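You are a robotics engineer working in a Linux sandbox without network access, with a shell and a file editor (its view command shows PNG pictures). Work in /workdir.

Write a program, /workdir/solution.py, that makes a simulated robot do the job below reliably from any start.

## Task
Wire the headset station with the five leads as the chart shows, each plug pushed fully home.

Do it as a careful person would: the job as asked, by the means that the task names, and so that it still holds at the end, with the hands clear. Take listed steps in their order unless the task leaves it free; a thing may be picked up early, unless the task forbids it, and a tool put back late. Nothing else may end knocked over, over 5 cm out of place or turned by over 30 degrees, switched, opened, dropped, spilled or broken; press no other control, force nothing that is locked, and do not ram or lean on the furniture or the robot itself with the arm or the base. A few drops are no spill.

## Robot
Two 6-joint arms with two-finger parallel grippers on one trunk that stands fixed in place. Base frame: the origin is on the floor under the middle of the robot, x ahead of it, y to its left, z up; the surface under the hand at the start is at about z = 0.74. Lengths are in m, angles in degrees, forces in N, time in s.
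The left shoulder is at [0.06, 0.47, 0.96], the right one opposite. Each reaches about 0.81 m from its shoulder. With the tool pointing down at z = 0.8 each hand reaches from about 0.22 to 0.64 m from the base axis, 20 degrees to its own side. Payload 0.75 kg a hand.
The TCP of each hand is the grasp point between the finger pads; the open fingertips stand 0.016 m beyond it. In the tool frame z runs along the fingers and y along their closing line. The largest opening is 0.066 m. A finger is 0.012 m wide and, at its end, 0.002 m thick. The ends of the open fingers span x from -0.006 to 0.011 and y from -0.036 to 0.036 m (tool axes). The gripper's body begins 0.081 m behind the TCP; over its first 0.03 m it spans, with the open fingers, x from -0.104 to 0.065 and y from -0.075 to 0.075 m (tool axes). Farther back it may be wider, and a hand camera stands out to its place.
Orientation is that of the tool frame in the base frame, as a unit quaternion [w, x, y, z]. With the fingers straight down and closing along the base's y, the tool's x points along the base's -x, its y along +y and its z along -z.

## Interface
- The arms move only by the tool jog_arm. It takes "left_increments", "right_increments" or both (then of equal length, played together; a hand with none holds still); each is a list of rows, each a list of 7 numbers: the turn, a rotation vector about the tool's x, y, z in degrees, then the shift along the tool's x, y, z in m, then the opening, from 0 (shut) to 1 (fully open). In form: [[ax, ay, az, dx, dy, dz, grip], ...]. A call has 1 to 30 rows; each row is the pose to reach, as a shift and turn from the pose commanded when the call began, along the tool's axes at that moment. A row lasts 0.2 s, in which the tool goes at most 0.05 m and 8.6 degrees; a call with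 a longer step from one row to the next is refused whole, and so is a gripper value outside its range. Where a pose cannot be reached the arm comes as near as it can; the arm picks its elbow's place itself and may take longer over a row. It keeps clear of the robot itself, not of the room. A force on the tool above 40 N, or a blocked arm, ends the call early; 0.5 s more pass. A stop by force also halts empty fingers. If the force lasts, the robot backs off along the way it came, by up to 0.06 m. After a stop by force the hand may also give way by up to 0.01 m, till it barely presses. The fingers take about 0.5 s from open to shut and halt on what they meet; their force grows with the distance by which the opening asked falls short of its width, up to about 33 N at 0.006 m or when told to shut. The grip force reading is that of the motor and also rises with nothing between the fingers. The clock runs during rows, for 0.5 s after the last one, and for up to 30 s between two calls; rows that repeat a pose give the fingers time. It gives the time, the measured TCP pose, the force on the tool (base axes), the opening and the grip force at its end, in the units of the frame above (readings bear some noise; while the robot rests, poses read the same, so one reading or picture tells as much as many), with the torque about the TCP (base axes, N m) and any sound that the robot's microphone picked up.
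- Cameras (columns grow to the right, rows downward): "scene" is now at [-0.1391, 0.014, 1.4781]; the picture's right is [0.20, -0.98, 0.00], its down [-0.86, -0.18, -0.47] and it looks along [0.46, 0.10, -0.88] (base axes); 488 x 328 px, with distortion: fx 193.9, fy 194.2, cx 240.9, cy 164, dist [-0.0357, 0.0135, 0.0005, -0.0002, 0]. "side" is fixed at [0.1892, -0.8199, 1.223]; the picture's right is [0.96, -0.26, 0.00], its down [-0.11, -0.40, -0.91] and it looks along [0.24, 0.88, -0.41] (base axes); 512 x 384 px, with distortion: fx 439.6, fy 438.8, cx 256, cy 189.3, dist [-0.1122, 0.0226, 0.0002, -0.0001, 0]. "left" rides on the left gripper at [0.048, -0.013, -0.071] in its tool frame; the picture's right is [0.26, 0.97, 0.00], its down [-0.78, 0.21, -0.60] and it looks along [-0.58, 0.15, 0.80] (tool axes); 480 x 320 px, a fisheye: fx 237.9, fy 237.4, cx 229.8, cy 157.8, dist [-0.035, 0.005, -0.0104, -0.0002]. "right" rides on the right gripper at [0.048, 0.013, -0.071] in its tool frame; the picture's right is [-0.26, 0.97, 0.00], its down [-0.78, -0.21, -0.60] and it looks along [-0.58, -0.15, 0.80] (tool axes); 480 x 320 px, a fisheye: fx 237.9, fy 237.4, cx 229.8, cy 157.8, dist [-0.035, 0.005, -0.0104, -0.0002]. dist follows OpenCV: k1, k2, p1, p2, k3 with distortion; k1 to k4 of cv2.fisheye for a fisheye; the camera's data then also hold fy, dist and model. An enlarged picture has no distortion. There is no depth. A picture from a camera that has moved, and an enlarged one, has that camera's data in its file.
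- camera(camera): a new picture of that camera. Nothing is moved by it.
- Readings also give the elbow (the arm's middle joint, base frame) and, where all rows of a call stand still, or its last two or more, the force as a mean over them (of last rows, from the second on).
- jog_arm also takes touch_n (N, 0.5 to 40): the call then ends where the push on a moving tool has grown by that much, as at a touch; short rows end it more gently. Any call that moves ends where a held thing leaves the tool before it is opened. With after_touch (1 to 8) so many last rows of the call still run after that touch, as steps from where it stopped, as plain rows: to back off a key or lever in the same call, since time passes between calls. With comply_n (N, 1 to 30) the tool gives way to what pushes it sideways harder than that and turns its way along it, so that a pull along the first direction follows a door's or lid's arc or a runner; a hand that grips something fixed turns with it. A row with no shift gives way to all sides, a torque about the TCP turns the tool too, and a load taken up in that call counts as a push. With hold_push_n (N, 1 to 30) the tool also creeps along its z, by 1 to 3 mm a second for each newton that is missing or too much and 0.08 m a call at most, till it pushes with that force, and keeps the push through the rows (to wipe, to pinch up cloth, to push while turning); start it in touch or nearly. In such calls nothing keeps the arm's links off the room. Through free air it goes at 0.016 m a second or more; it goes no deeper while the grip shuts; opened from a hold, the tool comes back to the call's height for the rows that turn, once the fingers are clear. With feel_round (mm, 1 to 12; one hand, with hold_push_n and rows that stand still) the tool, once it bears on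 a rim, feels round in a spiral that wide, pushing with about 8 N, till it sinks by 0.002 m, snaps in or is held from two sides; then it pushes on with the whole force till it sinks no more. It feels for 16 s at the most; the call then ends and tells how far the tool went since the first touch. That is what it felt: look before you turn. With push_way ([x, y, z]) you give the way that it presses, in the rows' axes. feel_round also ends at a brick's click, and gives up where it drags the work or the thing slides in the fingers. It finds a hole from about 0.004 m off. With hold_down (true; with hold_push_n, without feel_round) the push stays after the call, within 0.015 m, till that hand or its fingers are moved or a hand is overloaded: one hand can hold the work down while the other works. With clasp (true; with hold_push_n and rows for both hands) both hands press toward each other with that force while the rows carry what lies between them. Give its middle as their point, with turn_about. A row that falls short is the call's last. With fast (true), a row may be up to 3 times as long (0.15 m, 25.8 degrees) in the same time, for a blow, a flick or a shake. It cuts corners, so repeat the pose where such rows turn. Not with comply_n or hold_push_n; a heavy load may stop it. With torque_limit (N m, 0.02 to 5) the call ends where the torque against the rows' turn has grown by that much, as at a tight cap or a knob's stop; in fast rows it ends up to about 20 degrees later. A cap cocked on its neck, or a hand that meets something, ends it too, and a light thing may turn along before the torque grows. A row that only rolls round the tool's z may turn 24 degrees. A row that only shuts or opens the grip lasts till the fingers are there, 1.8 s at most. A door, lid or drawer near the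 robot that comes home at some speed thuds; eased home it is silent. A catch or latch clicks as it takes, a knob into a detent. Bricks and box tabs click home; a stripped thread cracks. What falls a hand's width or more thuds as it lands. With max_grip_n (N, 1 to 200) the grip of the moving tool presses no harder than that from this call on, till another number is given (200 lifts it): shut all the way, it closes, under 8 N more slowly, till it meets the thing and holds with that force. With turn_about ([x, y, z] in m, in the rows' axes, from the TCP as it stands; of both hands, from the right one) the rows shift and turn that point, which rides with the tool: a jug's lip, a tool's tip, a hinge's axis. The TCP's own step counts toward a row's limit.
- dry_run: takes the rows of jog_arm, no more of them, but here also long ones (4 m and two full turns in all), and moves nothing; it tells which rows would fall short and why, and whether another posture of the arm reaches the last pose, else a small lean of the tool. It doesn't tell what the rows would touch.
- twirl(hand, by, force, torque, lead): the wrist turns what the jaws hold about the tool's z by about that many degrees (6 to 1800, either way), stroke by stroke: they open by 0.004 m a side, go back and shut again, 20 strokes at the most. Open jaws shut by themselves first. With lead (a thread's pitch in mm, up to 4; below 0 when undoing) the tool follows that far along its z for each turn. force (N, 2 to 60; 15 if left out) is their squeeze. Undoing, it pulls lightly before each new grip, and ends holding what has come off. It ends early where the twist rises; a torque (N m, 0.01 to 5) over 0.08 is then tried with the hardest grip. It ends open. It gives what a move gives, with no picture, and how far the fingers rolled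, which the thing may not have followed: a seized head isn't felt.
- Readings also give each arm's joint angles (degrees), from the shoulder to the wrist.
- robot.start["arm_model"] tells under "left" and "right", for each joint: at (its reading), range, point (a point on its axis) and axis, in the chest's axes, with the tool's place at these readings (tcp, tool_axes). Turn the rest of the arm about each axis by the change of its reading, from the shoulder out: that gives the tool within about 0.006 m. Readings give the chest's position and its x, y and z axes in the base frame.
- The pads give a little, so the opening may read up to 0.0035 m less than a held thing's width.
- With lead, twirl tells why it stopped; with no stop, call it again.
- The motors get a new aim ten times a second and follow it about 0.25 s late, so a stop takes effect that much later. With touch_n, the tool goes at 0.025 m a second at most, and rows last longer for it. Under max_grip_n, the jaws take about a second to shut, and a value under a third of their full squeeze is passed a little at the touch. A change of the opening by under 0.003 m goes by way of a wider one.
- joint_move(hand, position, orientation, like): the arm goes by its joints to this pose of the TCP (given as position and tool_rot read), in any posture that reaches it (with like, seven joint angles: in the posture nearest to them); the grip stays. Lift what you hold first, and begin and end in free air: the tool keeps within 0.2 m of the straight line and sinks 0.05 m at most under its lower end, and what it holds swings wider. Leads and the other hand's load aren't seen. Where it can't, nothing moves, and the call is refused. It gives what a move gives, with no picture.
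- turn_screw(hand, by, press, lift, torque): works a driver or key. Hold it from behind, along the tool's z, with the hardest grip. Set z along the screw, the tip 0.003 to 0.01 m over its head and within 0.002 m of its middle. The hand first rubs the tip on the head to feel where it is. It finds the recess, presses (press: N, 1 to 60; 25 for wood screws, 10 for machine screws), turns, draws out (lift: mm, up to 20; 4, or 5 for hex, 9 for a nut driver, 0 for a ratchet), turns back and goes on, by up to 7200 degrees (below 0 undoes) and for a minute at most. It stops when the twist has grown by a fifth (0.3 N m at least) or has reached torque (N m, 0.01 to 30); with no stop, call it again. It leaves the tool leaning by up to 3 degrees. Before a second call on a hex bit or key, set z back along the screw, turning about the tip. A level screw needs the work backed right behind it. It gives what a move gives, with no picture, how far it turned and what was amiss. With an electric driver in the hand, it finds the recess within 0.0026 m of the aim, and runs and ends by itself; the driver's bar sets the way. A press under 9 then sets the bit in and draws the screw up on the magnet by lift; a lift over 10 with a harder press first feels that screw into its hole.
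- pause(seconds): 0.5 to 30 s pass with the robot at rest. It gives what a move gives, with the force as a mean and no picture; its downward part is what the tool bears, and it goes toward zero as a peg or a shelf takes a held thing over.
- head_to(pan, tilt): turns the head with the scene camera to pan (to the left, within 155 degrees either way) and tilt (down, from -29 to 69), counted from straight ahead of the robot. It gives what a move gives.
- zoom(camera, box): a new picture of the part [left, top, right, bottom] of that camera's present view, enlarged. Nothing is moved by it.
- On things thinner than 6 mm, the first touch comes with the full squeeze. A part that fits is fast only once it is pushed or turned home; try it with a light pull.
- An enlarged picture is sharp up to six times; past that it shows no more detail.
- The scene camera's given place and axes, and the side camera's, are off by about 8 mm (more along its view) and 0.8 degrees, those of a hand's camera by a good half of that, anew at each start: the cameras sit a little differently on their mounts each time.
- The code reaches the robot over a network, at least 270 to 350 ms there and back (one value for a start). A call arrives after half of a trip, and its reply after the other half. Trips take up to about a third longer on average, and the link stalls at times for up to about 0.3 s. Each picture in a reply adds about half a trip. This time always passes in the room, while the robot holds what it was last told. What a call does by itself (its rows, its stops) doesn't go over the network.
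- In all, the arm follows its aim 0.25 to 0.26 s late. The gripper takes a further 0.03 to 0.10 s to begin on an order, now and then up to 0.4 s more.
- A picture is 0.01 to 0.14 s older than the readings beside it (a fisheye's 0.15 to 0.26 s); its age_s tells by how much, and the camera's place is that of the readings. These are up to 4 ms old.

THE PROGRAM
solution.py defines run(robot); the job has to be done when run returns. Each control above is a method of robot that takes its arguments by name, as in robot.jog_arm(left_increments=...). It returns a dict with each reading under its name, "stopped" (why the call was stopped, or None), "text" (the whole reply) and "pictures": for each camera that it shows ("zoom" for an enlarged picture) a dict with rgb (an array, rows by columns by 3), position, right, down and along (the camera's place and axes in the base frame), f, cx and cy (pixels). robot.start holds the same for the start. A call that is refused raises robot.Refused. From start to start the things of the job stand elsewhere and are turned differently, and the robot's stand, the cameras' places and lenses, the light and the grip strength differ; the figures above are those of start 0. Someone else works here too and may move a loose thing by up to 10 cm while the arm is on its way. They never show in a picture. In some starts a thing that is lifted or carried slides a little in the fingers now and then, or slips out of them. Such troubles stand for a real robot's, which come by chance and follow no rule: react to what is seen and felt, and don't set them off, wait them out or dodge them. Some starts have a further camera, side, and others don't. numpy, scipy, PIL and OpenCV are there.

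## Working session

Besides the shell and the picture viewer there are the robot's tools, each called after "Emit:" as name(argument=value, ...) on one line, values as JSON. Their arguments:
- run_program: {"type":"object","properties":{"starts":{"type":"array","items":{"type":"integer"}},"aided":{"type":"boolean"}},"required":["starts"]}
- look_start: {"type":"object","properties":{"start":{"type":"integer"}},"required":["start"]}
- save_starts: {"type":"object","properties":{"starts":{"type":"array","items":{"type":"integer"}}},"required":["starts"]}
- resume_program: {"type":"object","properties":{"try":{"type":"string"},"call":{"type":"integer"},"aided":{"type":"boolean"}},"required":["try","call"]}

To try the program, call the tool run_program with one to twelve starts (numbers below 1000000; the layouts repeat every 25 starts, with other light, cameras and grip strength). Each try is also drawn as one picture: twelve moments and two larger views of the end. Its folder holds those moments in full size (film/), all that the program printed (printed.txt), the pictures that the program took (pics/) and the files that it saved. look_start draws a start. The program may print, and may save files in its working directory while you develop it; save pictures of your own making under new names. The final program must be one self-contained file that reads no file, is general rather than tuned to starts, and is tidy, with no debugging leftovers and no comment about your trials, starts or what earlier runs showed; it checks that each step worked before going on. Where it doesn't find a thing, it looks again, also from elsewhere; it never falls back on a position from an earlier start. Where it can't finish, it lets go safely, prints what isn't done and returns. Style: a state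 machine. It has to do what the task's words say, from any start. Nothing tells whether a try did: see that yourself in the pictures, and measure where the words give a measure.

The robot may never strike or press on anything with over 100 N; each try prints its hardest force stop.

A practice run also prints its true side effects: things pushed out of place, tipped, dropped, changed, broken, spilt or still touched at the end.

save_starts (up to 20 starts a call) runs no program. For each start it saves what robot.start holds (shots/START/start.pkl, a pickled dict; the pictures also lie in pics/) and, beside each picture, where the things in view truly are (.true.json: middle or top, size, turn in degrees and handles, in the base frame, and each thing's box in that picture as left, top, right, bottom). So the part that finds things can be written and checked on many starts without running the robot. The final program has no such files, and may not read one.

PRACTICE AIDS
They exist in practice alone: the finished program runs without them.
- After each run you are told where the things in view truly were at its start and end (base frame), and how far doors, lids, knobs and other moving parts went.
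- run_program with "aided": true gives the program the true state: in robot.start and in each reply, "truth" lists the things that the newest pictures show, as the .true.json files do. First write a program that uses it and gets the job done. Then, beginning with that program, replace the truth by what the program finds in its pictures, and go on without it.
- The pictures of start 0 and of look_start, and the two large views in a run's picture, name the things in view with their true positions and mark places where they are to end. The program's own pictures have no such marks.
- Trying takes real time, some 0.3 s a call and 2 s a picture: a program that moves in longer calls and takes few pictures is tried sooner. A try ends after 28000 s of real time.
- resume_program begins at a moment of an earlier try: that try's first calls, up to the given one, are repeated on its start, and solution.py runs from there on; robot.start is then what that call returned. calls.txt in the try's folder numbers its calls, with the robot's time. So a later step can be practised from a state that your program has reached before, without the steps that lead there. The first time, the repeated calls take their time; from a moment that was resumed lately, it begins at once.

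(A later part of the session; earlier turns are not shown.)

```bash
cd /workdir; cat src/00_head.py src/10_geometry.py src/15_kinematics.py src/20_view.py
```

```text
import functools
import itertools
import math
from collections import Counter
from dataclasses import dataclass

import cv2
import numpy as np
from scipy.spatial.transform import Rotation

MM = 0.001
EDGE_NOISE = 2.0      # pixels; generous, as neighbouring edge points err together

# ---------------------------------------------------------------------------------------------
# Poses: 4 x 4 matrices, lengths in metres
# ---------------------------------------------------------------------------------------------

def pose(position=(0, 0, 0), rotation=None):
    matrix = np.eye(4)
    matrix[:3, 3] = position
    if rotation is not None:
        matrix[:3, :3] = rotation
    return matrix


def turn(axes, *degrees):
    """A rotation about the named axes, each turned along with those before it."""
    matrix = np.eye(3)
    for axis, angle in zip(axes, degrees):
        cos, sin = math.cos(math.radians(angle)), math.sin(math.radians(angle))
        a, b = {"x": (1, 2), "y": (2, 0), "z": (0, 1)}[axis]
        single = np.eye(3)
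        single[a, a], single[a, b], single[b, a], single[b, b] = cos, -sin, sin, cos
        matrix = matrix @ single
    return matrix


def inverse(matrix):
    return pose(-matrix[:3, :3].T @ matrix[:3, 3], matrix[:3, :3].T)


def apply(matrix, points):
    return np.asarray(points, float) @ matrix[:3, :3].T + matrix[:3, 3]


def step_of(matrix):
    """A pose as six numbers: its shift, then its rotation vector in radians."""
    return np.concatenate([matrix[:3, 3], Rotation.from_matrix(matrix[:3, :3]).as_rotvec()])


def pose_of(step):
    return pose(step[:3], Rotation.from_rotvec(step[3:]).as_matrix())


def unit(vectors):
    vectors = np.asarray(vectors, float)
    return vectors / np.maximum(np.linalg.norm(vectors, axis=-1, keepdims=True), 1e-12)


def heading(matrix):
    """The direction of a pose's x axis seen from above, in degrees."""
    return math.degrees(math.atan2(matrix[1, 0], matrix[0, 0]))


def levelled(matrix):
    return pose(matrix[:3, 3], turn("z", heading(matrix)))


def distance(one, other):
    return float(np.linalg.norm(one[:3, 3] - other[:3, 3]))


def box(xs, ys, zs):
    return np.array(list(itertools.product(xs, ys, zs)), float)


def wrapped(degrees):
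    return (degrees + 180.0) % 360.0 - 180.0


def spread(millimetres, degrees):
    """Standard deviations of a pose step, from shifts in mm and turns in degrees."""
    return np.concatenate([np.broadcast_to(millimetres, 3) * MM, np.radians(np.broadcast_to(degrees, 3))])


# ---------------------------------------------------------------------------------------------
# The arms' kinematics. Joints, in degrees: base, shoulder, elbow, forearm roll, wrist, wrist roll
# ---------------------------------------------------------------------------------------------

SIDE = {"left": 1, "right": -1}
UPPER_ARM, FOREARM, HAND_LENGTH = np.array([0.06, 0.0, 0.30]), 0.30, 0.1995
LOWEST, HIGHEST = np.array([-120, -60, 25, -150, 9, -170]), np.array([120, 69.5, 165, 150, 122, 170])
EASY_ROOM = np.array([20, 16, 20, 80, 24, 30])
TOOL_AXES = np.array([[0, 0, 1], [0, 1, 0], [-1, 0, 0]], float)


def shoulder(side):
    return np.array([0.06, 0.47 * SIDE[side], 0.96])


def forward(side, joints):
    sign = SIDE[side]
    upper = pose(shoulder(side), turn("zy", -sign * joints[0], joints[1]))
    lower = upper @ pose(UPPER_ARM, turn("y", joints[2] - 90))
    wrist = lower @ pose([FOREARM, 0, 0], turn("xyx", -sign * joints[3], joints[4], -sign * joints[5]))
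    return wrist @ pose([HAND_LENGTH, 0, 0], TOOL_AXES)


def backward(side, tool):
    """The joints for a tool pose, with the elbow up and the wrist bent down."""
    sign = SIDE[side]
    x, y, z = tool[:3, 3] - HAND_LENGTH * tool[:3, 2] - shoulder(side)
    upper, span = np.linalg.norm(UPPER_ARM), math.sqrt(x * x + y * y + z * z)
    offset = math.degrees(math.atan2(UPPER_ARM[0], UPPER_ARM[2]))

    def angle(a, b, opposite):
        return math.degrees(math.acos(min(1.0, max(-1.0, (a * a + b * b - opposite ** 2) / (2 * a * b)))))

    base = math.degrees(math.atan2(y, x))
    lift = math.degrees(math.atan2(math.hypot(x, y), z)) - angle(upper, span, FOREARM) - offset
    elbow = 180 - angle(upper, FOREARM, span) + offset
    rest = turn("zy", base, lift + elbow - 90).T @ tool[:3, :3] @ TOOL_AXES.T
    bend = math.degrees(math.acos(min(1.0, max(-1.0, rest[0, 0]))))
    roll = math.degrees(math.atan2(rest[1, 0], -rest[2, 0]))
    spin = math.degrees(math.atan2(rest[0, 1], rest[0, 2]))
    return np.array([-sign * base, lift, elbow, -sign * roll, bend, -sign * spin])


def strain(side, tool):
    """0 for an easy posture; it grows near a joint's limit or a straight wrist, and is infinite beyond."""
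    joints = backward(side, tool)
    room = np.minimum(joints - LOWEST, HIGHEST - joints)
    return float(np.sum(np.clip(1 - room / EASY_ROOM, 0, 1) ** 2)) if room.min() > 0 else math.inf


def jacobian(side, joints):
    """How the TCP shifts (m) and turns (rad) in the base frame, per degree of each joint."""
    here, columns = forward(side, joints), []
    for change in np.eye(6) * 0.01:
        there = forward(side, joints + change)
        columns.append(step_of(pose(there[:3, 3] - here[:3, 3], there[:3, :3] @ here[:3, :3].T)) / 0.01)
    return np.array(columns).T


def line(start, end, shift=0.03, degrees=6.0):
    """Poses from start, left out, to end, in steps no longer than those given."""
    whole = step_of(inverse(start) @ end)
    count = math.ceil(max(np.linalg.norm(whole[:3]) / shift, math.degrees(np.linalg.norm(whole[3:])) / degrees, 1))
    return [start @ pose_of(whole * k / count) for k in range(1, count + 1)]


def sweep(side, start, end, shift):
    """Like a line, but the tool turns as the joints take it: the wrist neither straightens nor wraps."""
    first, last = backward(side, start), backward(side, end)
    count = math.ceil(max(distance(start, end) / shift, np.abs(last - first).max() / 7.5, 1))
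    return [pose(start[:3, 3] + share * (end - start)[:3, 3], forward(side, first + share * (last - first))[:3, :3])
            for share in np.arange(1, count + 1) / count]


def aim(position, yaw=0.0, tilt=0.0):
    """A tool pose: fingers down, leaning ahead by tilt, closing across the direction yaw."""
    return pose(position, turn("zy", yaw, -tilt) @ np.diag([-1.0, 1.0, -1.0]))


# ---------------------------------------------------------------------------------------------
# Pictures, and fitting a model's edges to them
# ---------------------------------------------------------------------------------------------

class View:
    """An enlarged picture. Points are given to it in its own frame: right, down, along."""

    def __init__(self, picture):
        self.rgb = np.asarray(picture["rgb"], np.float32)
        self.f, self.centre = float(picture["f"]), np.array([picture["cx"], picture["cy"]], float)
        u, _, vt = np.linalg.svd(np.array([picture["right"], picture["down"], picture["along"]], float).T)
        self.pose = pose(picture["position"], u @ vt)
        self.height, self.width = self.rgb.shape[:2]
        self.smooth = cv2.GaussianBlur(self.rgb, (0, 0), 0.9)
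        self.grey = self.smooth.mean(axis=2)
        self.hidden = np.zeros((self.height, self.width), np.uint8)

    def project(self, points):
        return self.f * points[..., :2] / np.maximum(points[..., 2:], 1e-3) + self.centre

    def ray(self, pixels):
        flat = (np.asarray(pixels, float) - self.centre) / self.f
        return np.concatenate([flat, np.ones(flat.shape[:-1] + (1,))], axis=-1)

    def pixels_of(self, points):
        """Where points of the base frame appear."""
        return self.project(apply(inverse(self.pose), points))

    def on_level(self, height, pixels=None):
        """The points of the base frame that pixels show on a level plane; by default, of all pixels."""
        if pixels is None:
            pixels = np.stack(np.meshgrid(np.arange(self.width), np.arange(self.height)), axis=-1)
        rays = self.ray(pixels) @ self.pose[:3, :3].T
        return self.pose[:3, 3] + rays * (height - self.pose[2, 3]) / np.minimum(rays[..., 2:], -1e-3)

    def hull(self, points):
        """The indices of those points that make their outline."""
        return cv2.convexHull(self.project(points).astype(np.float32), returnPoints=False)[:, 0]

    def covered(self, solids, margin=0):
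        """A mask of what the convex solids cover, widened by a margin in pixels."""
        mask = np.zeros_like(self.hidden)
        for points in solids:
            corners = np.round(np.clip(self.project(points)[self.hull(points)], -2e4, 2e4)).astype(np.int32)
            cv2.fillConvexPoly(mask, corners, 1)
            if margin >= 1:
                cv2.polylines(mask, [corners], True, 1, int(2 * margin))
        return mask

    def visible(self, pixels, hidden=None):
        hidden = self.hidden if hidden is None else hidden
        u, v = np.round(np.clip(pixels, -1e4, 1e4)).astype(int).reshape(-1, 2).T
        inside = (u >= 3) & (v >= 3) & (u < self.width - 3) & (v < self.height - 3)
        inside[inside] = hidden[v[inside], u[inside]] == 0
        return inside.reshape(pixels.shape[:-1])


def sample(image, pixels):
    grid = np.asarray(pixels, np.float32)
    return cv2.remap(image, grid[..., 0], grid[..., 1], cv2.INTER_LINEAR, borderMode=cv2.BORDER_REPLICATE)


@dataclass
class Edges:
    """Points on a model's edges, each with the edge's direction and a direction across it."""
    points: np.ndarray
    along: np.ndarray
    across: np.ndarray
    sign: np.ndarray      # 1 or -1: the picture's value rises or falls across the edge; 0: either
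    weight: np.ndarray

    def only(self, keep):
        return Edges(*(part[keep] for part in vars(self).values()))

    @staticmethod
    def join(parts):
        return Edges(*(np.concatenate(column) for column in zip(*(vars(part).values() for part in parts))))

    @staticmethod
    def around(corners, spacing, across, sign, weight=1.0):
        """The edges of a closed polygon; across(points, along) tells the way across each."""
        sides = np.roll(corners, -1, axis=0) - corners
        ends = np.cumsum(np.linalg.norm(sides, axis=1))
        marks = np.arange(spacing / 2, max(ends[-1], spacing), spacing)
        side = np.minimum(np.searchsorted(ends, marks), len(ends) - 1)
        along = unit(sides[side])
        points = corners[side] + sides[side] - along * (ends[side] - marks)[:, None]
        ones = np.ones(len(points))
        return Edges(points, along, across(points, along), sign * ones, weight * ones)


@dataclass
class Fit:
    pose: np.ndarray      # the model in the view's frame
    share: float          # of the edge points in view, the share that lies on an edge
    count: int            # how many those are
    sigma: np.ndarray     # how well the picture alone fixes the pose


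def seek_edges(view, image, placed, edges, reach):
    """Looks across each edge for the picture's own. Returns pixels, normals, offsets and contrasts."""
    points = apply(placed, edges.points)
    pixels = view.project(points)
    tangent = unit(view.project(points + 1e-4 * edges.along @ placed[:3, :3].T) - pixels)
    normal = tangent[:, ::-1] * [1, -1]
    side = view.project(points + 1e-4 * edges.across @ placed[:3, :3].T) - pixels
    normal *= np.where((normal * side).sum(axis=1) < 0, -1, 1)[:, None]
    steps = np.arange(-math.ceil(reach) - 2, math.ceil(reach) + 3)
    line = pixels[:, None] + steps[None, :, None] * normal[:, None]
    profile = sum(sample(image, line + shift * tangent[:, None]) for shift in (-2, 0, 2)) / 3
    slope = (profile[:, 2:] - profile[:, :-2]) / 2
    if slope.ndim == 3:
        signed = slope[..., 0] * edges.sign[:, None]
        either = np.linalg.norm(slope, axis=2)
        slope = np.where(edges.sign[:, None] == 0, either, np.where(signed > 0, either, 0))
    else:
        slope = np.where(edges.sign[:, None] == 0, np.abs(slope), slope * edges.sign[:, None])
    before, here, after, offsets = slope[:, :-2], slope[:, 1:-1], slope[:, 2:], steps[2:-2]
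    peaks = (here >= before) & (here > after) & view.visible(line[:, 2:-2])
    score = np.where(peaks, np.maximum(here, 0), 0) * np.exp(-0.5 * (offsets / (0.7 * reach)) ** 2)
    rows, best = np.arange(len(score)), score.argmax(axis=1)
    before, here, after = before[rows, best], here[rows, best], after[rows, best]
    fine = 0.5 * (before - after) / np.minimum(before - 2 * here + after, -1e-6)
    return pixels, normal, offsets[best] + np.clip(fine, -1, 1), np.where(score[rows, best] > 0, here, 0)


def fit_edges(view, image, model, start, expected, sigma, reaches):
    """Moves a model from a start onto the picture's edges, drawn toward an expected pose.

    model(pose) gives its Edges; sigma is the doubt of the expected pose in the model's own axes;
    reaches are how far to look in each round, in metres at the model.
    """
    placed, fit = start, Fit(start, 0.0, 0, np.full(6, np.inf))
    for reach in reaches:
        edges = model(placed)
        edges = edges.only(view.visible(view.project(apply(placed, edges.points))))
        if len(edges.points) < 12:
            return Fit(placed, 0.0, 0, np.full(6, np.inf))
        scale = view.f / np.median(apply(placed, edges.points)[:, 2])
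        reach = max(reach * scale, 2.5)
        pixels, normal, offset, contrast = seek_edges(view, image, placed, edges, reach)
        targets = pixels + normal * offset[:, None]
        typical = max(np.percentile(contrast, 70), 1.0)
        trust = edges.weight * np.clip(contrast / (0.4 * typical), 0, 1) ** 2
        for tolerance in (0.6 * reach, 0.35 * reach, 0.25 * reach):
            points = apply(placed, edges.points)
            error = ((targets - view.project(points)) * normal).sum(axis=1)
            weight = trust / (1 + (error / max(tolerance, 0.7)) ** 2) ** 2
            depth = points[:, 2:]
            pull = view.f / depth * np.hstack([normal, -(normal * points[:, :2]).sum(axis=1, keepdims=True) / depth])
            pull = pull @ placed[:3, :3]
            jacobian = np.hstack([pull, np.cross(edges.points, pull)])
            information = jacobian.T @ (jacobian * weight[:, None]) / EDGE_NOISE ** 2
            drift = step_of(inverse(expected) @ placed)
            gradient = jacobian.T @ (weight * error) / EDGE_NOISE ** 2 - drift / sigma ** 2
            placed = placed @ pose_of(np.linalg.solve(information + np.diag(sigma ** -2.0), gradient))
        error = ((targets - view.project(apply(placed, edges.points))) * normal).sum(axis=1)
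        good = (np.abs(error) < max(1.2, 0.15 * MM * scale)) & (contrast > 0.2 * typical)
        covariance = np.linalg.inv(information + np.diag(spread(1000, 180) ** -2.0))
        fit = Fit(placed, float(np.average(good, weights=edges.weight)), int(good.sum()), np.sqrt(np.diag(covariance)))
    return fit


def outline(view, placed, solid, hidden, sign, weight=1.0, spacing=3.0):
    """The edges of a convex solid's outline, about every so many pixels, where no mask hides them."""
    seen = apply(placed, solid)
    order = view.hull(seen)
    eye, middle = inverse(placed)[:3, 3], solid.mean(axis=0)

    def outward(points, along):
        across = unit(np.cross(points - eye, along))
        return across * np.sign(((points - middle) * across).sum(axis=1, keepdims=True))

    edges = Edges.around(solid[order], spacing * np.median(seen[:, 2]) / view.f, outward, sign, weight)
    return edges.only(view.visible(view.project(apply(placed, edges.points)), hidden))
```

```bash
cd /workdir; cut -c1-200 src/25_glyphs.py; cat src/30_faces.py src/35_hand.py src/40_plugs.py
```

```text
# The capitals of the socket labels: their advance and outlines, in hundredths of their height.
GLYPHS = {
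    "A": (105, "101,0 80,0 72,26 33,26 25,0 4,0 40,100 65,100 | 52,85 38,41 67,41"),
    "B": (105, "91,9 79,3 68,0 10,0 10,100 64,100 78,96 87,90 92,81 91,67 85,58 74,53 88,48 97,38 98,22 | 71,67 71,77 65,83 31,84 31,60 61,60 66,62 | 76,36 72,41 66,43 31,44 31,16 60,16 70,18 77,25"),
    "C": (105, "68,0 45,-1 31,4 19,12 9,29 6,50 9,72 19,88 34,98 56,101 78,98 92,88 100,74 81,69 78,75 70,82 63,84 52,85 38,80 30,68 27,55 28,39 33,27 41,19 53,15 65,16 76,22 83,34 101,27 89,10 81,4")
    "D": (105, "85,87 95,72 99,51 96,33 88,16 76,6 60,1 10,0 10,100 58,99 73,95 | 62,81 49,84 31,84 31,16 58,17 66,21 73,31 77,43 77,62 71,73"),
    "E": (97, "10,0 10,100 88,100 88,84 31,84 31,59 84,59 84,43 31,43 31,16 91,16 91,0"),
    "I": (40, "10,0 10,100 31,100 31,0"),
    "L": (89, "84,0 10,0 10,100 31,100 31,16 84,16"),
    "N": (105, "95,0 71,0 27,77 28,0 10,0 10,100 34,100 78,22 77,100 95,100"),
    "O": (113, "107,50 103,29 93,13 77,2 56,-1 35,2 19,12 9,29 6,50 9,72 19,88 35,98 56,101 78,98 94,88 104,72 | 81,71 71,81 60,85 44,83 35,76 29,65 27,46 30,33 37,22 47,16 60,15 69,17 78,24 83,32 85,
    "P": (97, "82,92 90,82 92,72 91,59 85,48 77,40 66,36 31,35 31,0 10,0 10,100 63,99 74,97 | 68,78 64,82 57,84 31,84 31,51 55,51 65,55 71,64"),
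    "S": (97, "83,8 67,1 39,-1 21,4 9,14 4,26 24,29 31,19 46,14 62,16 68,19 71,24 70,32 64,38 27,48 14,58 10,66 9,77 11,85 19,94 32,100 53,101 71,98 83,90 89,76 68,74 62,83 48,87 34,84 30,80 29,75 31,
    "T": (89, "87,100 87,84 55,84 55,0 34,0 34,84 2,84 2,100"),
    "U": (105, "23,6 13,17 9,29 9,100 30,100 30,31 33,25 38,18 52,15 66,19 72,25 74,32 75,100 96,100 96,34 89,15 78,4 61,-1 37,0"),
    "V": (97, "59,0 38,0 1,100 23,100 49,17 74,100 96,100"),
}


# ---------------------------------------------------------------------------------------------
# The devices. A device's frame lies in the middle of its front, level with its sockets:
# x points into the device, y to the left, z up.
# ---------------------------------------------------------------------------------------------

TABLE = 0.74
SOCKET_HEIGHT = 0.028


@dataclass(frozen=True)
class Port:
    """A socket and the label over it, in mm."""
    label: str
    y: float
    hole: tuple           # width and height; a round one has its diameter alone
    text: tuple           # the label's shift to the left, its base line, and its letters' scales


@dataclass(frozen=True)
class Device:
    name: str
    size: tuple           # depth, width, height in mm
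    ink: int              # 1: light print on a dark case; -1: dark print
    ports: tuple

    def port(self, label):
        return next(port for port in self.ports if port.label == label)


DEVICES = {device.name: device for device in (
    Device("charger", (80, 81, 51), -1, (Port("INPUT", 0, (9.44, 3.45), (0.05, 11.26, 7.58, 7.05)),)),
    Device("power supply", (96, 105, 53), 1, (Port("USB", 25.9, (13.08, 5.46), (0.24, 11.3, 7.55, 7.51)),
                                              Port("DC", -25.9, (6.27,), (0.24, 11.3, 7.63, 7.53)))),
    Device("link unit", (84, 146, 51), 1, (Port("DC", 49.8, (6.27,), (0.27, 11.24, 7.57, 7.23)),
                                           Port("VIDEO", 0, (14.99, 5.46), (0.13, 11.24, 7.57, 7.23)),
                                           Port("USB", -49.8, (13.08, 5.46), (0.04, 11.24, 7.57, 7.23)))),
    Device("mini computer", (120, 156, 57), -1, (Port("USB", 51.8, (13.12, 5.56), (0.23, 11.29, 7.54, 7.5)),
                                                 Port("VIDEO", 0, (15.04, 5.56), (0.06, 11.29, 7.54, 7.5)),
                                                 Port("LAN", -51.8, (12.89, 8.81), (0.14, 11.11, 7.78, 7.71)))),
    Device("router", (76, 86, 51), -1, (Port("LAN", 0, (12.79, 8.86), (0.12, 11.11, 7.64, 7.23)),)),
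)}


def lettering(text):
    """A label's outlines, centred and of height 1, each running anticlockwise round its ink."""
    outlines, pen = [], 0
    for letter in text:
        advance, shapes = GLYPHS[letter]
        for index, shape in enumerate(shapes.split("|")):
            corners = np.array([point.split(",") for point in shape.split()], np.float32)
            anticlockwise = cv2.contourArea(corners, oriented=True) > 0
            outlines.append((corners if anticlockwise == (index == 0) else corners[::-1]) + [pen, 0])
        pen += advance
    return [(corners - [pen / 2, 0]) / 100 for corners in outlines]


@functools.cache
def face_shapes(device):
    """What is drawn on a front: polygons (to the right and up, in mm), each with 1 if light or -1 if dark."""
    shapes = []
    for port in device.ports:
        shift, base, *scales = port.text
        shapes += [(corners * scales + [-port.y - shift, base], device.ink) for corners in lettering(port.label)]
        if len(port.hole) == 2:
            hole = np.array([[-1, -1], [1, -1], [1, 1], [-1, 1]]) * np.array(port.hole) / 2
        else:
            hole = ring(port.hole[0] / 2, 24)
        shapes.append((hole + [-port.y, 0], -1))
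    return shapes


def ring(radius, count):
    angles = np.arange(count) * 2 * np.pi / count
    return radius * np.stack([np.cos(angles), np.sin(angles)], axis=1)


def on_face(points):
    """Points of a front's drawing in its device's frame."""
    return np.stack([0 * points[..., 0], -points[..., 0], points[..., 1]], axis=-1) * MM


@functools.cache
def face_edges(device):
    return Edges.join([Edges.around(on_face(corners), 0.5 * MM, lambda _, along: np.cross([-1, 0, 0], along), sign)
                       for corners, sign in face_shapes(device)])


def band(image, fine):
    return cv2.GaussianBlur(image, (0, 0), fine) - cv2.GaussianBlur(image, (0, 0), 2.7 * fine)


@functools.lru_cache(maxsize=400)
def face_pattern(device, port, density, roll):
    """The drawing round a port as a picture with so many pixels a mm; also the port's place in it."""
    half, above, below = (round(density * length) + 12 for length in (74, 22, 8))
    pattern = np.zeros((above + below, 2 * half), np.float32)
    for sign in (1, -1):
        outlines = [((corners + [port.y, 0]) @ turn("z", roll)[:2, :2].T * [density, -density] + [half, above]) * 16
                    for corners, shade in face_shapes(device) if shade == sign and abs(corners[0, 0] + port.y) < 74]
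        layer = np.zeros(pattern.shape, np.uint8)
        cv2.fillPoly(layer, [np.round(corners).astype(np.int32) for corners in outlines], 255, cv2.LINE_AA, 4)
        pattern += layer / 255 * sign
    return band(pattern, 1.3), (half, above)


def search_face(view, device, port, expected, slack, sizes, rolls):
    """The likeliest poses of a front whose port appears within slack of where it is expected."""
    density = 2.0
    at_port = expected @ pose([0, port.y * MM, 0])
    reach = round(slack / MM * density)
    half, above, below = (round(density * max(sizes) * length) + 13 + reach for length in (74, 22, 8))
    grid = np.stack(np.meshgrid(np.arange(-half, half), np.arange(above, -below, -1)), axis=-1) / density
    pixels = view.project(apply(at_port, on_face(grid)))
    seen = view.visible(pixels).astype(np.float32)
    shrink = view.f / at_port[2, 3] * MM / density
    detail = band(sample(cv2.GaussianBlur(view.grey, (0, 0), 0.4 * shrink), pixels), 1.3)
    detail *= cv2.erode(seen, np.ones((5, 5))) / np.sqrt(cv2.GaussianBlur(detail ** 2 * seen, (0, 0), 7) + 2)
    found = []
    for size, roll in itertools.product(sizes, rolls):
        pattern, (u, v) = face_pattern(device, port, round(density * size, 3), roll)
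        window = np.s_[above - v - reach:above - v + reach + pattern.shape[0],
                       half - u - reach:half - u + reach + pattern.shape[1]]
        score = cv2.matchTemplate(detail[window], pattern, cv2.TM_CCORR)
        score /= size * np.sqrt(cv2.matchTemplate(seen[window], pattern ** 2, cv2.TM_CCORR).clip(0) + 4)
        _, best, _, (right, down) = cv2.minMaxLoc(score)
        place = apply(at_port, on_face(np.array([right - reach, reach - down]) / density)) / size
        found.append((best, pose(place, at_port[:3, :3] @ turn("x", -roll)) @ pose([0, -port.y * MM, 0])))
    return [placed for _, placed in sorted(found, key=lambda item: -item[0])[:3]]


def fit_round_port(view, device, port, starts, expected, sigma):
    """The best fit of a front's drawing from several starts; its doubt is that at the port."""
    at_port, whole = pose([0, port.y * MM, 0]), face_edges(device)
    edges = Edges(whole.points - at_port[:3, 3], whole.along, whole.across, whole.sign, whole.weight)
    reaches = np.array([1.5, 1.2, 1.0, 0.8, 0.6, 0.5, 0.4]) * MM
    fits = [fit_edges(view, view.grey, lambda _: edges, start @ at_port, expected @ at_port, sigma, reaches)
            for start in starts]
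    fit = max(fits, key=lambda fit: fit.count * fit.share)
    return Fit(fit.pose @ inverse(at_port), fit.share, fit.count, fit.sigma)


def fit_face(view, device, port, expected, sure):
    """The pose of a device's front in a view, or None. Sure: it was measured before."""
    if sure:
        starts = search_face(view, device, port, expected, 14 * MM, (0.92, 0.96, 1.0, 1.04, 1.08), (0,))
    else:
        starts = search_face(view, device, port, expected, 40 * MM, np.exp(np.arange(-6, 7) * 0.045), (-6, -2, 2, 6))
    fit = fit_round_port(view, device, port, starts, expected, spread(8, 2.5) if sure else spread(25, 5))
    return fit if fit.share > 0.55 and fit.count >= 100 else None


def fit_port(view, device, port, expected):
    """The place of a socket in a view that shows only a strip of the front; or None."""
    starts = [expected, *search_face(view, device, port, expected, 4 * MM, (1.0,), (0,))]
    fit = fit_round_port(view, device, port, starts, expected, spread(1.5, 0.5))
    return apply(fit.pose, [0, port.y * MM, 0]) if fit.share > 0.65 and fit.count >= 45 else None


# ---------------------------------------------------------------------------------------------
# The fingers as their camera sees them: convex solids in the tool frame, in mm, shut
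# ---------------------------------------------------------------------------------------------

FULL_OPENING = 0.066
FINGER = np.array([[4.9, -0.2, 16], [-4.9, -0.2, 16], [4.9, 1.2, 16], [-4.9, 1.2, 16],
                   [16.1, 5.7, -40], [-25.1, 5.5, -40], [16.7, 26, -40], [-25.1, 26, -40]])
KNUCKLE = np.array([[x, y, z] for y in (5.5, 29) for x, z in
                    ((15.5, -37), (21, -43), (24.5, -47), (26.3, -50.5), (26, -54), (21, -59), (-31, -59), (-25, -40))])
KNUCKLE_BASE = np.array(list(itertools.product((-31, 20), (7, 40), (-57, -70))))


def fingers(width, parts=(FINGER, KNUCKLE, KNUCKLE_BASE)):
    return [(part * MM + [0, width / 2, 0]) * [1, side, 1] for part in parts for side in (-1, 1)]


def fit_mount(view, told, width):
    """Where a hand's camera truly sits in the tool frame, from its view of the open fingers; or None."""
    shade = 60 * np.log(view.grey + 10)

    def model(placed):
        hidden = view.covered([apply(placed, part) for part in fingers(width, (KNUCKLE, KNUCKLE_BASE))], 12)
        return Edges.join([outline(view, placed, finger, hidden, 1) for finger in fingers(width, (FINGER,))])

    def agreement(placed):
        edges = model(placed)
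        _, _, offset, contrast = seek_edges(view, shade, placed, edges, 8)
        return np.sum(np.minimum(contrast, 8) * np.exp(-(offset / 6) ** 2)) / (len(offset) + 30)

    expected, shifts = inverse(told), np.arange(-5, 6) * 2.2 * MM
    reaches = np.array([3, 2.5, 2, 1.5, 1, 0.7, 0.5]) * MM
    fits = []
    for depth in np.arange(-3, 4) * 4 * MM:
        start = max((pose([x, y, depth]) @ expected for x in shifts for y in shifts), key=agreement)
        fits.append(fit_edges(view, shade, model, start, expected, spread(8, 0.5), reaches))
    fit = max(fits, key=lambda fit: fit.count * fit.share ** 2)
    return inverse(fit.pose) if fit.share > 0.8 and fit.count > 120 else None


# ---------------------------------------------------------------------------------------------
# The plugs. A plug's frame lies in the middle of its body's front: x along the tip, y to the left
# ---------------------------------------------------------------------------------------------

BOOT = (9.0, 4.0, 2.8)    # the sleeve behind a plug: its length and its two radii, in mm


@dataclass(frozen=True)
class Plug:
    name: str
    body: tuple           # length, width, height in mm
    tip: tuple
    round: bool = False


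USB_A = Plug("USB-A", (32, 18, 9.6), (9, 12, 4.5))
USB_C = Plug("USB-C", (28, 14, 8.6), (7, 8.3, 2.6))
HDMI = Plug("HDMI", (32, 21, 11), (9, 14, 4.5))
RJ45 = Plug("RJ45", (27.8, 14.4, 12.9), (13, 11.7, 8))
BARREL = Plug("barrel", (30, 11.8, 11.8), (9, 5.5, 5.5), True)


def lathed(profile):
    return np.vstack([np.insert(ring(radius, 24), 0, x, axis=1) for x, radius in profile]) * MM


@functools.cache
def plug_solids(plug):
    """A plug's body, tip and boot as convex solids."""
    length, width, _ = plug.body
    boot = lathed([(-length, BOOT[1]), (-length - BOOT[0], BOOT[2])])
    if plug.round:
        body = lathed([(x, width / 2 - inset) for depth, inset in ((0, 1.1), (0.33, 0.33), (1.1, 0))
                       for x in (-depth, depth - length)])
        tip = lathed([(0, plug.tip[1] / 2), (plug.tip[0] - 1.5, plug.tip[1] / 2), (plug.tip[0], plug.tip[1] / 2 - 1)])
        return body, tip, boot
    radius, corners = 1.7, np.array(list(itertools.product((-1, 1), repeat=3)))
    octant = unit([point for point in itertools.product((0, 0.4, 1), repeat=3) if max(point) == 1])
    body = np.vstack([corner * (np.array(plug.body) / 2 - radius + radius * octant) for corner in corners])
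    tip = np.array([[x, y * (plug.tip[1] / 2 - inset), z * (plug.tip[2] / 2 - inset)] for _, y, z in corners[:4]
                    for x, inset in ((0, 0), (plug.tip[0] - 1.8, 0), (plug.tip[0], 0.9))])
    return (body - [length / 2, 0, 0]) * MM, tip * MM, boot


def plug_edges(view, plug, placed):
    body, tip, boot = plug_solids(plug)
    behind_boot = view.covered([apply(placed, boot)], 3)
    on_body = view.covered([apply(placed, body)], 3)
    lead = lathed([(-plug.body[0] - BOOT[0] + 1, 3.2), (-plug.body[0] - BOOT[0] - 8, 5)])
    return Edges.join([outline(view, placed, body, view.hidden | behind_boot, 0),
                       outline(view, placed, tip, view.hidden | on_body, 0, 0.3),
                       outline(view, placed, boot, view.hidden | on_body | view.covered([apply(placed, lead)]), 0)])


def fit_plug(view, plug, start, expected, sigma, reach=3):
    """A plug's pose in a view, from a start within about reach mm of it."""
    middle = pose([-plug.body[0] / 2 * MM, 0, 0])

    def model(placed):
        edges = plug_edges(view, plug, placed @ inverse(middle))
        edges.points = edges.points - middle[:3, 3]
        return edges

    reaches = np.array([reach, reach, 0.7 * reach, 1.5, 1.2, 0.9, 0.7, 0.5]) * MM
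    fit = fit_edges(view, view.smooth, model, start @ middle, expected @ middle, sigma, reaches)
    return Fit(fit.pose @ inverse(middle), fit.share, fit.count, fit.sigma)


def middle_of(plug, placed):
    return apply(placed, [-plug.body[0] / 2 * MM, 0, 0])


def best_fit(fits):
    return max(fits, key=lambda fit: fit.count * fit.share ** 2)


def fit_lying(view, plug, placed):
    """The pose in the base frame of a plug that lies about there, or None if it is no such plug."""
    seen, middle = inverse(view.pose) @ placed, middle_of(plug, inverse(view.pose) @ placed)
    starts = [pose(middle * scale) @ seen for scale in (-0.06, 0, 0.05)]
    fit = best_fit(fit_plug(view, plug, start, seen, spread(15, [2.5, 4, 15])) for start in starts)
    lying = view.pose @ fit.pose
    if fit.share < 0.6 or fit.count < 50 or not -9 * MM < (lying - placed)[2, 3] < 13 * MM:
        return None
    pitch = -math.degrees(math.asin(lying[2, 0]))
    about_middle = pose(middle_of(plug, lying), turn("zy", heading(lying), pitch if abs(pitch) > 6 else 0))
    return about_middle @ pose([plug.body[0] / 2 * MM, 0, 0])


def squared(held):
    """A plug's pose in the tool frame once the pads have centred it and turned it square."""
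    along = unit(held[:3, 0] * [1, 0, 1])
    return pose(held[:3, 3] * [1, 0, 1], np.stack([along, [0, 1, 0], np.cross(along, [0, 1, 0])], axis=1))


def fit_held(view, plug, tool, held):
    """The pose in a view of a plug between the fingers, where it may have slid or swivelled; or None."""
    expected, sigma = tool @ squared(held), spread([3, 0.6, 2], [1, 6, 1])
    fit = fit_plug(view, plug, tool @ held, expected, sigma, 2)
    if fit.share < 0.85:
        middle = pose([-plug.body[0] / 2 * MM, 0, 0])
        starts = [expected @ middle @ pose([x * MM, 0, z * MM], turn("y", pitch)) @ inverse(middle)
                  for x, z in ((0, 0), (4, 0), (-4, 0), (0, -3)) for pitch in (-12, 0, 12)]
        fit = best_fit([fit] + [fit_plug(view, plug, start, expected, 1.5 * sigma) for start in starts])
    return fit if fit.share > 0.6 and fit.count > 40 else None


def seated_gap(view, plug, home):
    """By how many mm a plug in a socket falls short of the front; None if there is no plug in it."""
    starts = [home @ pose([-gap * MM, 0, 0]) for gap in np.arange(0, plug.tip[0], 3)]
    fit = best_fit(fit_plug(view, plug, start, start, spread([5, 0.3, 0.3], 2), 2) for start in starts)
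    return -(inverse(home) @ fit.pose)[0, 3] / MM if fit.share > 0.6 and fit.count > 40 else None
```

```bash
cd /workdir; cat src/42_station.py src/45_table.py src/50_arm.py src/55_cameras.py
```

```text
# ---------------------------------------------------------------------------------------------
# The station: the chart, and what is known of the devices and sockets
# ---------------------------------------------------------------------------------------------

@dataclass(frozen=True)
class Socket:
    colour: str
    device: Device
    port: Port
    plug: Plug

    def __str__(self):
        return f"{self.colour} lead, {self.device.name} {self.port.label}"


CHART = tuple(Socket(colour, DEVICES[name], DEVICES[name].port(label), plug) for colour, name, label, plug in (
    ("white", "charger", "INPUT", USB_C), ("white", "power supply", "USB", USB_A),
    ("red", "power supply", "DC", BARREL), ("red", "link unit", "DC", BARREL),
    ("black", "link unit", "VIDEO", HDMI), ("black", "mini computer", "VIDEO", HDMI),
    ("blue", "link unit", "USB", USB_A), ("blue", "mini computer", "USB", USB_A),
    ("yellow", "mini computer", "LAN", RJ45), ("yellow", "router", "LAN", RJ45)))

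DEVICE_GAP = 0.045        # between neighbours in the row, roughly
ANTENNAS = np.array([[0.06, -0.04, 0.0], [0.1, 0.04, 0.1]])
PLATFORM = np.array([[-0.3, -0.7, 0.0], [0.175, 0.7, 0.85]])


def partner(socket):
    return next(other for other in CHART if other.colour == socket.colour and other != socket)


def case(device):
    """The lowest and the highest corner of a device's case, in its frame."""
    depth, width, height = np.array(device.size) * MM
    return np.array([[0, -width / 2, -SOCKET_HEIGHT], [depth, width / 2, height - SOCKET_HEIGHT]])


def envelope(plug):
    """The same for a plug's body and boot."""
    length, width, height = np.array(plug.body) * MM
    return np.array([[-length - BOOT[0] * MM, -width / 2, -height / 2], [0, width / 2, height / 2]])


class Station:
    def __init__(self, link_middle):
        """Begins with a guess at the row of devices, from the middle of the link unit."""
        link = DEVICES["link unit"]
        widths = np.array([device.size[1] * MM + DEVICE_GAP for device in DEVICES.values()])
        places = dict(zip(DEVICES.values(), widths / 2 - np.cumsum(widths)))
        self.fronts = {device: pose(link_middle + [-link.size[0] / 2 * MM, y - places[link], 0])
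                       for device, y in places.items()}
        self.found = set()        # devices whose front a hand camera has measured
        self.filled = set()       # sockets with a plug in them

    def locate(self, device, front):
        """Notes a measured front, and shifts along with it the devices that are still guessed."""
        shift = (front - self.fronts[device])[:3, 3]
        for other in set(self.fronts) - self.found:
            self.fronts[other] = pose(shift) @ self.fronts[other]
        self.fronts[device] = front
        self.found.add(device)

    def home(self, socket):
        """The pose of a plug that is fully home in a socket."""
        return self.fronts[socket.device] @ pose([0, socket.port.y * MM, 0])

    def boxes(self, apart_from=None):
        """What stands on the table: the frame and the two corners of each thing's box."""
        return ([(front, case(device)) for device, front in self.fronts.items()]
                + [(self.home(socket), envelope(socket.plug)) for socket in self.filled - {apart_from}])

    def solids(self):
        margin = np.array([[-1, -3, -1], [1, 3, 3]]) * MM
        return [apply(frame, box(*(corners + margin).T)) for frame, corners in self.boxes()]

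    def clearance(self, points, apart_from=None):
        """How near the points come to a device, a seated plug or the robot's platform."""
        nearest = math.inf
        for frame, (low, high) in self.boxes(apart_from) + [(self.fronts[DEVICES["router"]], ANTENNAS), (pose(), PLATFORM)]:
            local = apply(inverse(frame), points)
            nearest = min(nearest, np.maximum(low - local, local - high).max(axis=1).min())
        return nearest

    def gap(self, places):
        """How far each place on the table lies from the nearest device."""
        gaps = []
        for device, front in self.fronts.items():
            local, (low, high) = apply(inverse(front), places)[..., :2], case(device)[:, :2]
            gaps.append(np.linalg.norm(np.maximum(np.maximum(low - local, local - high), 0), axis=-1))
        return np.min(gaps, axis=0)

    def faces(self, places):
        """Which places lie on the part of the table before the devices."""
        x, y, _ = np.array([front[:3, 3] for front in self.fronts.values()])[::-1].T
        return (places[..., 0] < np.interp(places[..., 1], y, x) + 0.008) & (np.abs(places[..., 1] - y.mean()) < 0.52)

    def lane(self):
        """The x up to which a plug can be carried along the row."""
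        return min(front[0, 3] for front in self.fronts.values()) - 0.055


# ---------------------------------------------------------------------------------------------
# Finding things on the table
# ---------------------------------------------------------------------------------------------

@functools.cache
def plug_probes(plug):
    """Points of a lying plug, from its middle: on its body, along its lead, clear of it, ahead of it."""
    length, width, height = np.array(plug.body) * [0.5, 0.5, 0.5 if not plug.round else 0.2]
    body = box(np.linspace(2.5 - length, length - 2.5, 5), (1.8 - width, 0, width - 1.8), [height])
    lead = box(-length - np.array([3, 6, 10, 14, 19]), (-1.3, 0, 1.3), [1])
    ahead = box(length + plug.tip[0] + np.array([2, 5, 8, 11]), (-1.3, 0, 1.3), [0])
    clear = np.vstack([box(np.linspace(2 - length, length - 2, 4), (-width - 3, width + 3), (-height, height)),
                       box((-length - 4, -length - 8), (-7.5, 7.5), (-height, height)),
                       box([length + 3.5], (1 - width, width - 1), (-height, height))])
    return [(points * MM).astype(np.float32) for points in (body, lead, clear, ahead)]


def plug_score(body, lead, clear, ahead):
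    """How well the tints at the probes agree with a plug, from 0 to 1; a row for each pose."""
    level = np.maximum(body.mean(axis=1, keepdims=True), 1.0)

    def share(values, gain):
        return np.minimum(gain * values / level, 1).mean(axis=1)

    lead, ahead = (values.reshape(len(values), -1, 3).max(axis=2) for values in (lead, ahead))
    clear = clear.reshape(len(clear), -1, 2).min(axis=2)
    return share(body, 1.15) * (0.55 + 0.45 * share(lead, 1.5)) - share(clear, 1) - 0.15 * share(ahead, 1)


class Tabletop:
    """What a view shows of the table: for each colour of lead, how surely each pixel has it."""

    def __init__(self, view, station, nearest):
        """Nearest: the least x at which the view shows the table."""
        self.view = view
        places = view.on_level(TABLE)
        solids = [apply(inverse(view.pose), solid) for solid in station.solids()]
        hidden = view.hidden | view.covered([solid for solid in solids if solid[:, 2].min() > 0.01], 2)
        self.seen = (hidden == 0) & (places[..., 0] > nearest) & station.faces(places)
        red, green, blue = np.moveaxis(self.contrast(station.gap(places)), -1, 0)
        light, chroma = (red + green + blue) / 3, np.maximum(np.abs(red - green), np.abs(blue - green))

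        def above(value, low, high, most=1.0):
            return np.clip((value - low) / (high - low), 0, most)

        self.tints = {"blue": above(blue - red, 0.3, 0.6, 1.5),
                      "red": above(red - green, 0.3, 0.6, 1.5),
                      "yellow": above(green - blue, 0.35, 0.7, 1.5) * above(green - red, -0.6, -0.4),
                      "white": above(light, 0.08, 0.24, 2.5) * above(-chroma, -0.3, -0.15),
                      "black": above(-light, 0.25, 0.55, 4.0) * above(-chroma, -0.4, -0.25)}
        self.anything = (np.max(list(self.tints.values()), axis=0).clip(0, 1) * self.seen).astype(np.float32)

    def contrast(self, gap):
        """The logarithm of each pixel's colour less that of the table, which darkens toward the devices."""
        logs, known = np.log(self.view.smooth + 6), self.seen[::4, ::4]
        if known.sum() < 20:
            return 0 * logs
        u, v = np.meshgrid(np.linspace(-0.5, 0.5, self.view.width), np.linspace(-0.5, 0.5, self.view.height))
        terms = np.stack([1 + 0 * u, u, v, u * u, u * v, v * v, np.exp(-gap / 0.012), np.exp(-gap / 0.04)], axis=-1)
        rows, values = terms[::4, ::4][known], logs[::4, ::4][known]
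        usual = np.vstack([np.median(values, axis=0), np.zeros((5, 3)), np.full((2, 3), -0.15)])
        shading, firmness = usual, np.diag([0, 1, 1, 3, 3, 3, 1, 1])
        for tolerance in (0.3, 0.2, 0.15, 0.1, 0.1):
            weight = 1 / (1 + (np.linalg.norm(values - rows @ shading, axis=1, keepdims=True) / tolerance) ** 2) ** 2
            shading = np.linalg.solve(rows.T @ (rows * weight) + firmness, rows.T @ (values * weight) + firmness @ usual)
        return (logs - terms @ shading).astype(np.float32)

    def clutter(self, points):
        """The share of these points of the base frame behind which a lead or plug shows."""
        return float(sample(self.anything, self.view.pixels_of(points)[None]).mean())

    def plugs(self, colour, plug):
        """Likely poses of such plugs lying on the table, best first, each after its score."""
        view, level = self.view, TABLE + plug.body[2] / 2 * MM
        tint = np.where(self.seen, self.tints[colour], 0.45).astype(np.float32)
        thick = cv2.distanceTransform((tint > 0.5).astype(np.uint8), cv2.DIST_L2, 3)
        v, u = np.nonzero((thick >= cv2.dilate(thick, np.ones((5, 5)))) & (thick > 1))
        places = view.on_level(level, np.stack([u, v], axis=1))
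        radii = thick[v, u] * apply(inverse(view.pose), places)[:, 2] / view.f
        seeds = []
        for index in np.argsort(-radii):
            if 3 * MM < radii[index] < 25 * MM and all(np.linalg.norm(places[index] - seed) > 10 * MM for seed in seeds):
                seeds.append(places[index])
        shifts = box(range(-14, 15, 2), range(-14, 15, 2), [0]) * MM
        turns = np.array([turn("z", yaw) for yaw in range(0, 360, 6)])
        found = []
        for seed in seeds[:14]:
            values = []
            for probes in plug_probes(plug):
                pixels = view.pixels_of((seed + shifts)[:, None, None] + (turns @ probes.T).transpose(0, 2, 1))
                values.append(sample(tint, pixels.reshape(-1, len(probes), 2)))
            score = plug_score(*values) + np.tile(0.03 * (turns[:, 0, 0] - 1), len(shifts))
            for _ in range(2):
                shift, way = divmod(int(score.argmax()), len(turns))
                found.append((float(score.max()), pose(seed + shifts[shift], turns[way])))
                score[np.repeat(np.linalg.norm(shifts - shifts[shift], axis=1) < 11 * MM, len(turns))] = 0
        return distinct([(score, middle @ pose([plug.body[0] / 2 * MM, 0, 0])) for score, middle in found], plug)


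def distinct(found, plug):
    """Of scored poses of a plug, the likely ones, best first, without those that overlap a better one."""
    def overlap(one, other):
        along, across, _ = apply(inverse(one), middle_of(plug, other)) / MM
        return abs(along + plug.body[0] / 2) < 0.8 * plug.body[0] and abs(across) < 0.75 * plug.body[1]

    best = []
    for score, placed in sorted(found, key=lambda item: -item[0]):
        if score > 0.35 and not any(overlap(other, placed) for _, other in best):
            best.append((score, placed))
    return best


def find_link_unit(view):
    """The middle of the blue case in a wide view of the table, or None."""
    places = view.on_level(TABLE + SOCKET_HEIGHT)
    near = (np.abs(places[..., 0] - 0.57) < 0.17) & (np.abs(places[..., 1]) < 0.45)
    logs = np.log(view.smooth + 6)
    blue = logs[..., 2] - logs[..., 0]
    mask = cv2.morphologyEx(((blue > np.median(blue[near]) + 0.35) & near).astype(np.uint8), cv2.MORPH_CLOSE, np.ones((3, 3)))
    contours, _ = cv2.findContours(cv2.morphologyEx(mask, cv2.MORPH_OPEN, np.ones((3, 3))), cv2.RETR_EXTERNAL, cv2.CHAIN_APPROX_SIMPLE)
    if not contours:
        return None
    moments = cv2.moments(cv2.convexHull(max(contours, key=cv2.contourArea)))
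    if moments["m00"] < 0.006 * view.f ** 2:
        return None
    return view.on_level(TABLE + SOCKET_HEIGHT, np.array([moments["m10"], moments["m01"]]) / moments["m00"])


# ---------------------------------------------------------------------------------------------
# Moving an arm whose joints are soft and stick
# ---------------------------------------------------------------------------------------------

ROW_SHIFT, ROW_TURN = 0.048, 8.3
LAG_DOUBT = np.array([0.07, 0.3, 0.16, 0.08, 0.12, 0.1])      # degrees


def usual_lag(side, joints):
    """By how many degrees each joint trails its command: while its angle falls, and while it rises."""
    reach = np.linalg.norm((apply(forward(side, joints), [0, 0, -HAND_LENGTH]) - shoulder(side))[:2])
    return np.array([[-0.15, -5.2 * reach, -0.7, -0.18, -0.42, -0.28],
                     [0.15, 0.55 - 1.75 * reach, 0.15, 0.18, 0.15, 0.28]])


class Arm:
    """One arm. It learns how its joints trail their commands, and commands them ahead by that much."""

    def __init__(self, robot, side):
        self.robot, self.side = robot, side
        self.slant = np.eye(3)                # how the tool is truly turned against its reading
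        self.extra_lag = np.zeros((2, 6))
        self.lag_doubt = np.diag(np.tile(LAG_DOUBT, 2) ** 2)
        self.heard = ""
        self.read(robot.start)
        self.command = self.reading.copy()
        self.opening = min(self.width, FULL_OPENING)

    @property
    def pose(self):
        return pose(self.reading[:3, 3], self.slant @ self.reading[:3, :3])

    def read(self, reply):
        joints = np.delete(np.array(reply[self.side + "_joint angles"], float), 2)
        slope = jacobian(self.side, joints)[:3]
        gain = slope.T @ np.linalg.inv(slope @ slope.T + np.eye(3) * (0.1 * MM / 0.05) ** 2)
        self.joints = joints + gain @ (reply[self.side + "_position"] - forward(self.side, joints)[:3, 3])
        self.reading = forward(self.side, self.joints)
        self.width = reply[self.side + "_width"]
        self.heard += " ".join(part for part in reply["text"].splitlines() if "heard" in part)

    def swing_to(self, goal):
        """Goes by the joints through free air. After it the commanded pose is known exactly."""
        x, y, z, w = Rotation.from_matrix(goal[:3, :3]).as_quat().tolist()
        reply = self.robot.joint_move(hand=self.side, position=goal[:3, 3].tolist(), orientation=[w, x, y, z],
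                                      like=np.insert(backward(self.side, goal), 2, 0).tolist())
        self.read(reply)
        self.command = self.reading.copy() if reply["stopped"] else goal

    def play(self, poses):
        """Commands these poses as they are, one a row. False if the arm was stopped or fell short."""
        rows = [row for last, goal in zip([self.command] + poses, poses) for row in line(last, goal, ROW_SHIFT, ROW_TURN)]
        for first in range(0, len(rows), 30):
            part = rows[first:first + 30]
            steps = [step_of(inverse(self.command) @ goal) for goal in part]
            grip = float(self.opening / FULL_OPENING)
            increments = [[*np.degrees(step[3:]).tolist(), *step[:3].tolist(), grip] for step in steps]
            reply = self.robot.jog_arm(**{self.side + "_increments": increments})
            self.read(reply)
            self.command = part[-1]
            if reply["stopped"] or "out of reach" in reply["text"]:
                self.command = self.reading.copy()
                return False
        return True

    def lag(self, joints, ways):
        """The lag of joints that fall (-1), rest (0) or rise (1)."""
        falling, rising = usual_lag(self.side, joints) + self.extra_lag
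        return (falling + rising + ways * (rising - falling)) / 2

    def follow(self, path, free=True):
        """Takes the tool itself through these poses and leaves it at ease. Free: it is to touch nothing."""
        joints = [backward(self.side, pose(goal[:3, 3], self.slant.T @ goal[:3, :3])) for goal in path]
        joints = np.unwrap([self.joints] + joints, period=360, axis=0)
        steps = np.diff(joints, axis=0)
        ways = np.sign(steps) * (np.abs(steps) * len(path) > 0.03)
        aims = [there + self.lag(there, way) for there, way in zip(joints, [ways[0], *ways])]
        aims += [aims[-1]] * 2 + [joints[-1] + self.lag(joints[-1], 0)]
        done = self.play([forward(self.side, angles) for angles in aims])
        travel = min(np.abs(steps[:, :3]).sum(axis=0).max() / 20, 1.0)
        self.lag_doubt += np.diag(np.tile(LAG_DOUBT, 2) * (0.12 + 0.5 * travel)) ** 2
        if done and free:
            self.learn(joints[-1] - self.joints, ways[-1] * (ways[-1] * steps[-5:].sum(axis=0) > 0.06))
        return done

    def learn(self, short, ways):
        seen = np.hstack([np.diag(ways < 0), np.diag(ways > 0)]).astype(float)
        blur = np.linalg.pinv(jacobian(self.side, self.joints)) * spread(0.25, 0.05)
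        noise = blur @ blur.T + np.diag(np.where(ways == 0, 2.0, 0.03) ** 2)
        gain = self.lag_doubt @ seen.T @ np.linalg.inv(seen @ self.lag_doubt @ seen.T + noise)
        self.extra_lag += np.clip((gain @ short).reshape(2, 6), -2.5 * LAG_DOUBT, 2.5 * LAG_DOUBT)
        self.extra_lag = np.clip(self.extra_lag, -4 * LAG_DOUBT, 4 * LAG_DOUBT)
        self.lag_doubt -= gain @ seen @ self.lag_doubt

    def move(self, goal, shift=0.02, free=True):
        return self.follow(line(self.pose, goal, shift), free)

    def travel(self, goal, height, shift=0.035):
        """Goes up to a height, across, and down to the goal. True if it came near."""
        def raised(tool):
            return pose([0, 0, max(height - tool[2, 3], 0)]) @ tool

        for _ in range(3):
            up, over = raised(self.pose), raised(goal)
            path = line(self.pose, up) + [up] if distance(self.pose, up) > 4 * MM else []
            path += sweep(self.side, up, over, shift)
            path += [over] + line(over, goal, 0.015) if distance(over, goal) > 4 * MM else []
            self.follow(path)
            if distance(self.pose, goal) < 12 * MM:
                return True
        return False

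    def grip(self, opening, rows=3):
        self.opening = min(max(opening, 0.0), FULL_OPENING)
        return self.play([self.command] * rows)


# ---------------------------------------------------------------------------------------------
# The cameras: on each hand, and on the head
# ---------------------------------------------------------------------------------------------

def enlarge(robot, camera, point, size):
    """A view round a point of a camera's own frame, so many pixels of its whole picture wide."""
    lens = robot.start["pictures"][camera]
    off_axis = math.atan2(math.hypot(*point[:2]), point[2])
    height, width = lens["rgb"].shape[:2]
    if camera in SIDE:
        radius, shape = off_axis * np.polyval([*lens["dist"][::-1], 1], off_axis ** 2), np.array([1, 1])
    else:
        radius = math.tan(off_axis) * np.polyval([*lens["dist"][1::-1], 1], math.tan(off_axis) ** 2)
        shape = np.array([1, height / width])
    half = shape * size / 2
    middle = np.clip([lens["cx"], lens["cy"]] + lens["f"] * radius * unit(point[:2]), half, [width, height] - half)
    return View(robot.zoom(camera=camera, box=[*(middle - half).tolist(), *(middle + half).tolist()])["pictures"]["zoom"])


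class Hand(Arm):
    """An arm with its camera."""

    def __init__(self, robot, side):
        super().__init__(robot, side)
        self.mount = inverse(self.pose) @ View(robot.start["pictures"][side]).pose
        self.slant_doubt, self.slant_joints = np.full(2, math.radians(3) ** 2), self.joints

    def look(self, point, size):
        """A view round a point of the base frame, with the fingers marked as hiding it."""
        view = enlarge(self.robot, self.side, apply(inverse(self.pose @ self.mount), point), size)
        view.pose = self.pose @ self.mount
        view.hidden = view.covered([apply(inverse(self.mount), part) for part in fingers(self.width)], view.f / 80)
        return view

    def set_upright(self, fit):
        """Corrects the slant by a fit of something that stands upright, and returns that thing's pose."""
        up = (self.pose @ self.mount @ fit.pose)[:3, 2]
        self.slant_doubt += (0.04 * np.radians(np.abs(self.joints - self.slant_joints).max())) ** 2
        gain = self.slant_doubt / (self.slant_doubt + fit.sigma[3:5] ** 2 + math.radians(0.5) ** 2)
        self.slant = Rotation.from_rotvec([gain[0] * up[1], -gain[1] * up[0], 0]).as_matrix() @ self.slant
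        self.slant_doubt, self.slant_joints = self.slant_doubt * (1 - gain), self.joints
        return self.pose @ self.mount @ fit.pose


class Head:
    """The scene camera, turned to the table."""

    def __init__(self, robot, pan, tilt):
        self.robot = robot
        robot.head_to(pan=pan, tilt=tilt)
        self.wide = enlarge(robot, "scene", [0, 0, 1], 300)
        self.pose = self.wide.pose

    def look(self, point, breadth):
        """A view round a point of the base frame that spans about that breadth there."""
        seen = apply(inverse(self.pose), point)
        view = enlarge(self.robot, "scene", seen, self.robot.start["pictures"]["scene"]["f"] * breadth / seen[2])
        view.pose = self.pose
        return view

    def align(self, believed, measured):
        """Turns the camera's pose so that what seemed to lie at one point lies at the other."""
        eye = self.pose[:3, 3]
        swing = Rotation.from_rotvec(np.cross(unit(believed - eye), unit(measured - eye)))
        self.pose = pose(eye, swing.as_matrix() @ self.pose[:3, :3])
```

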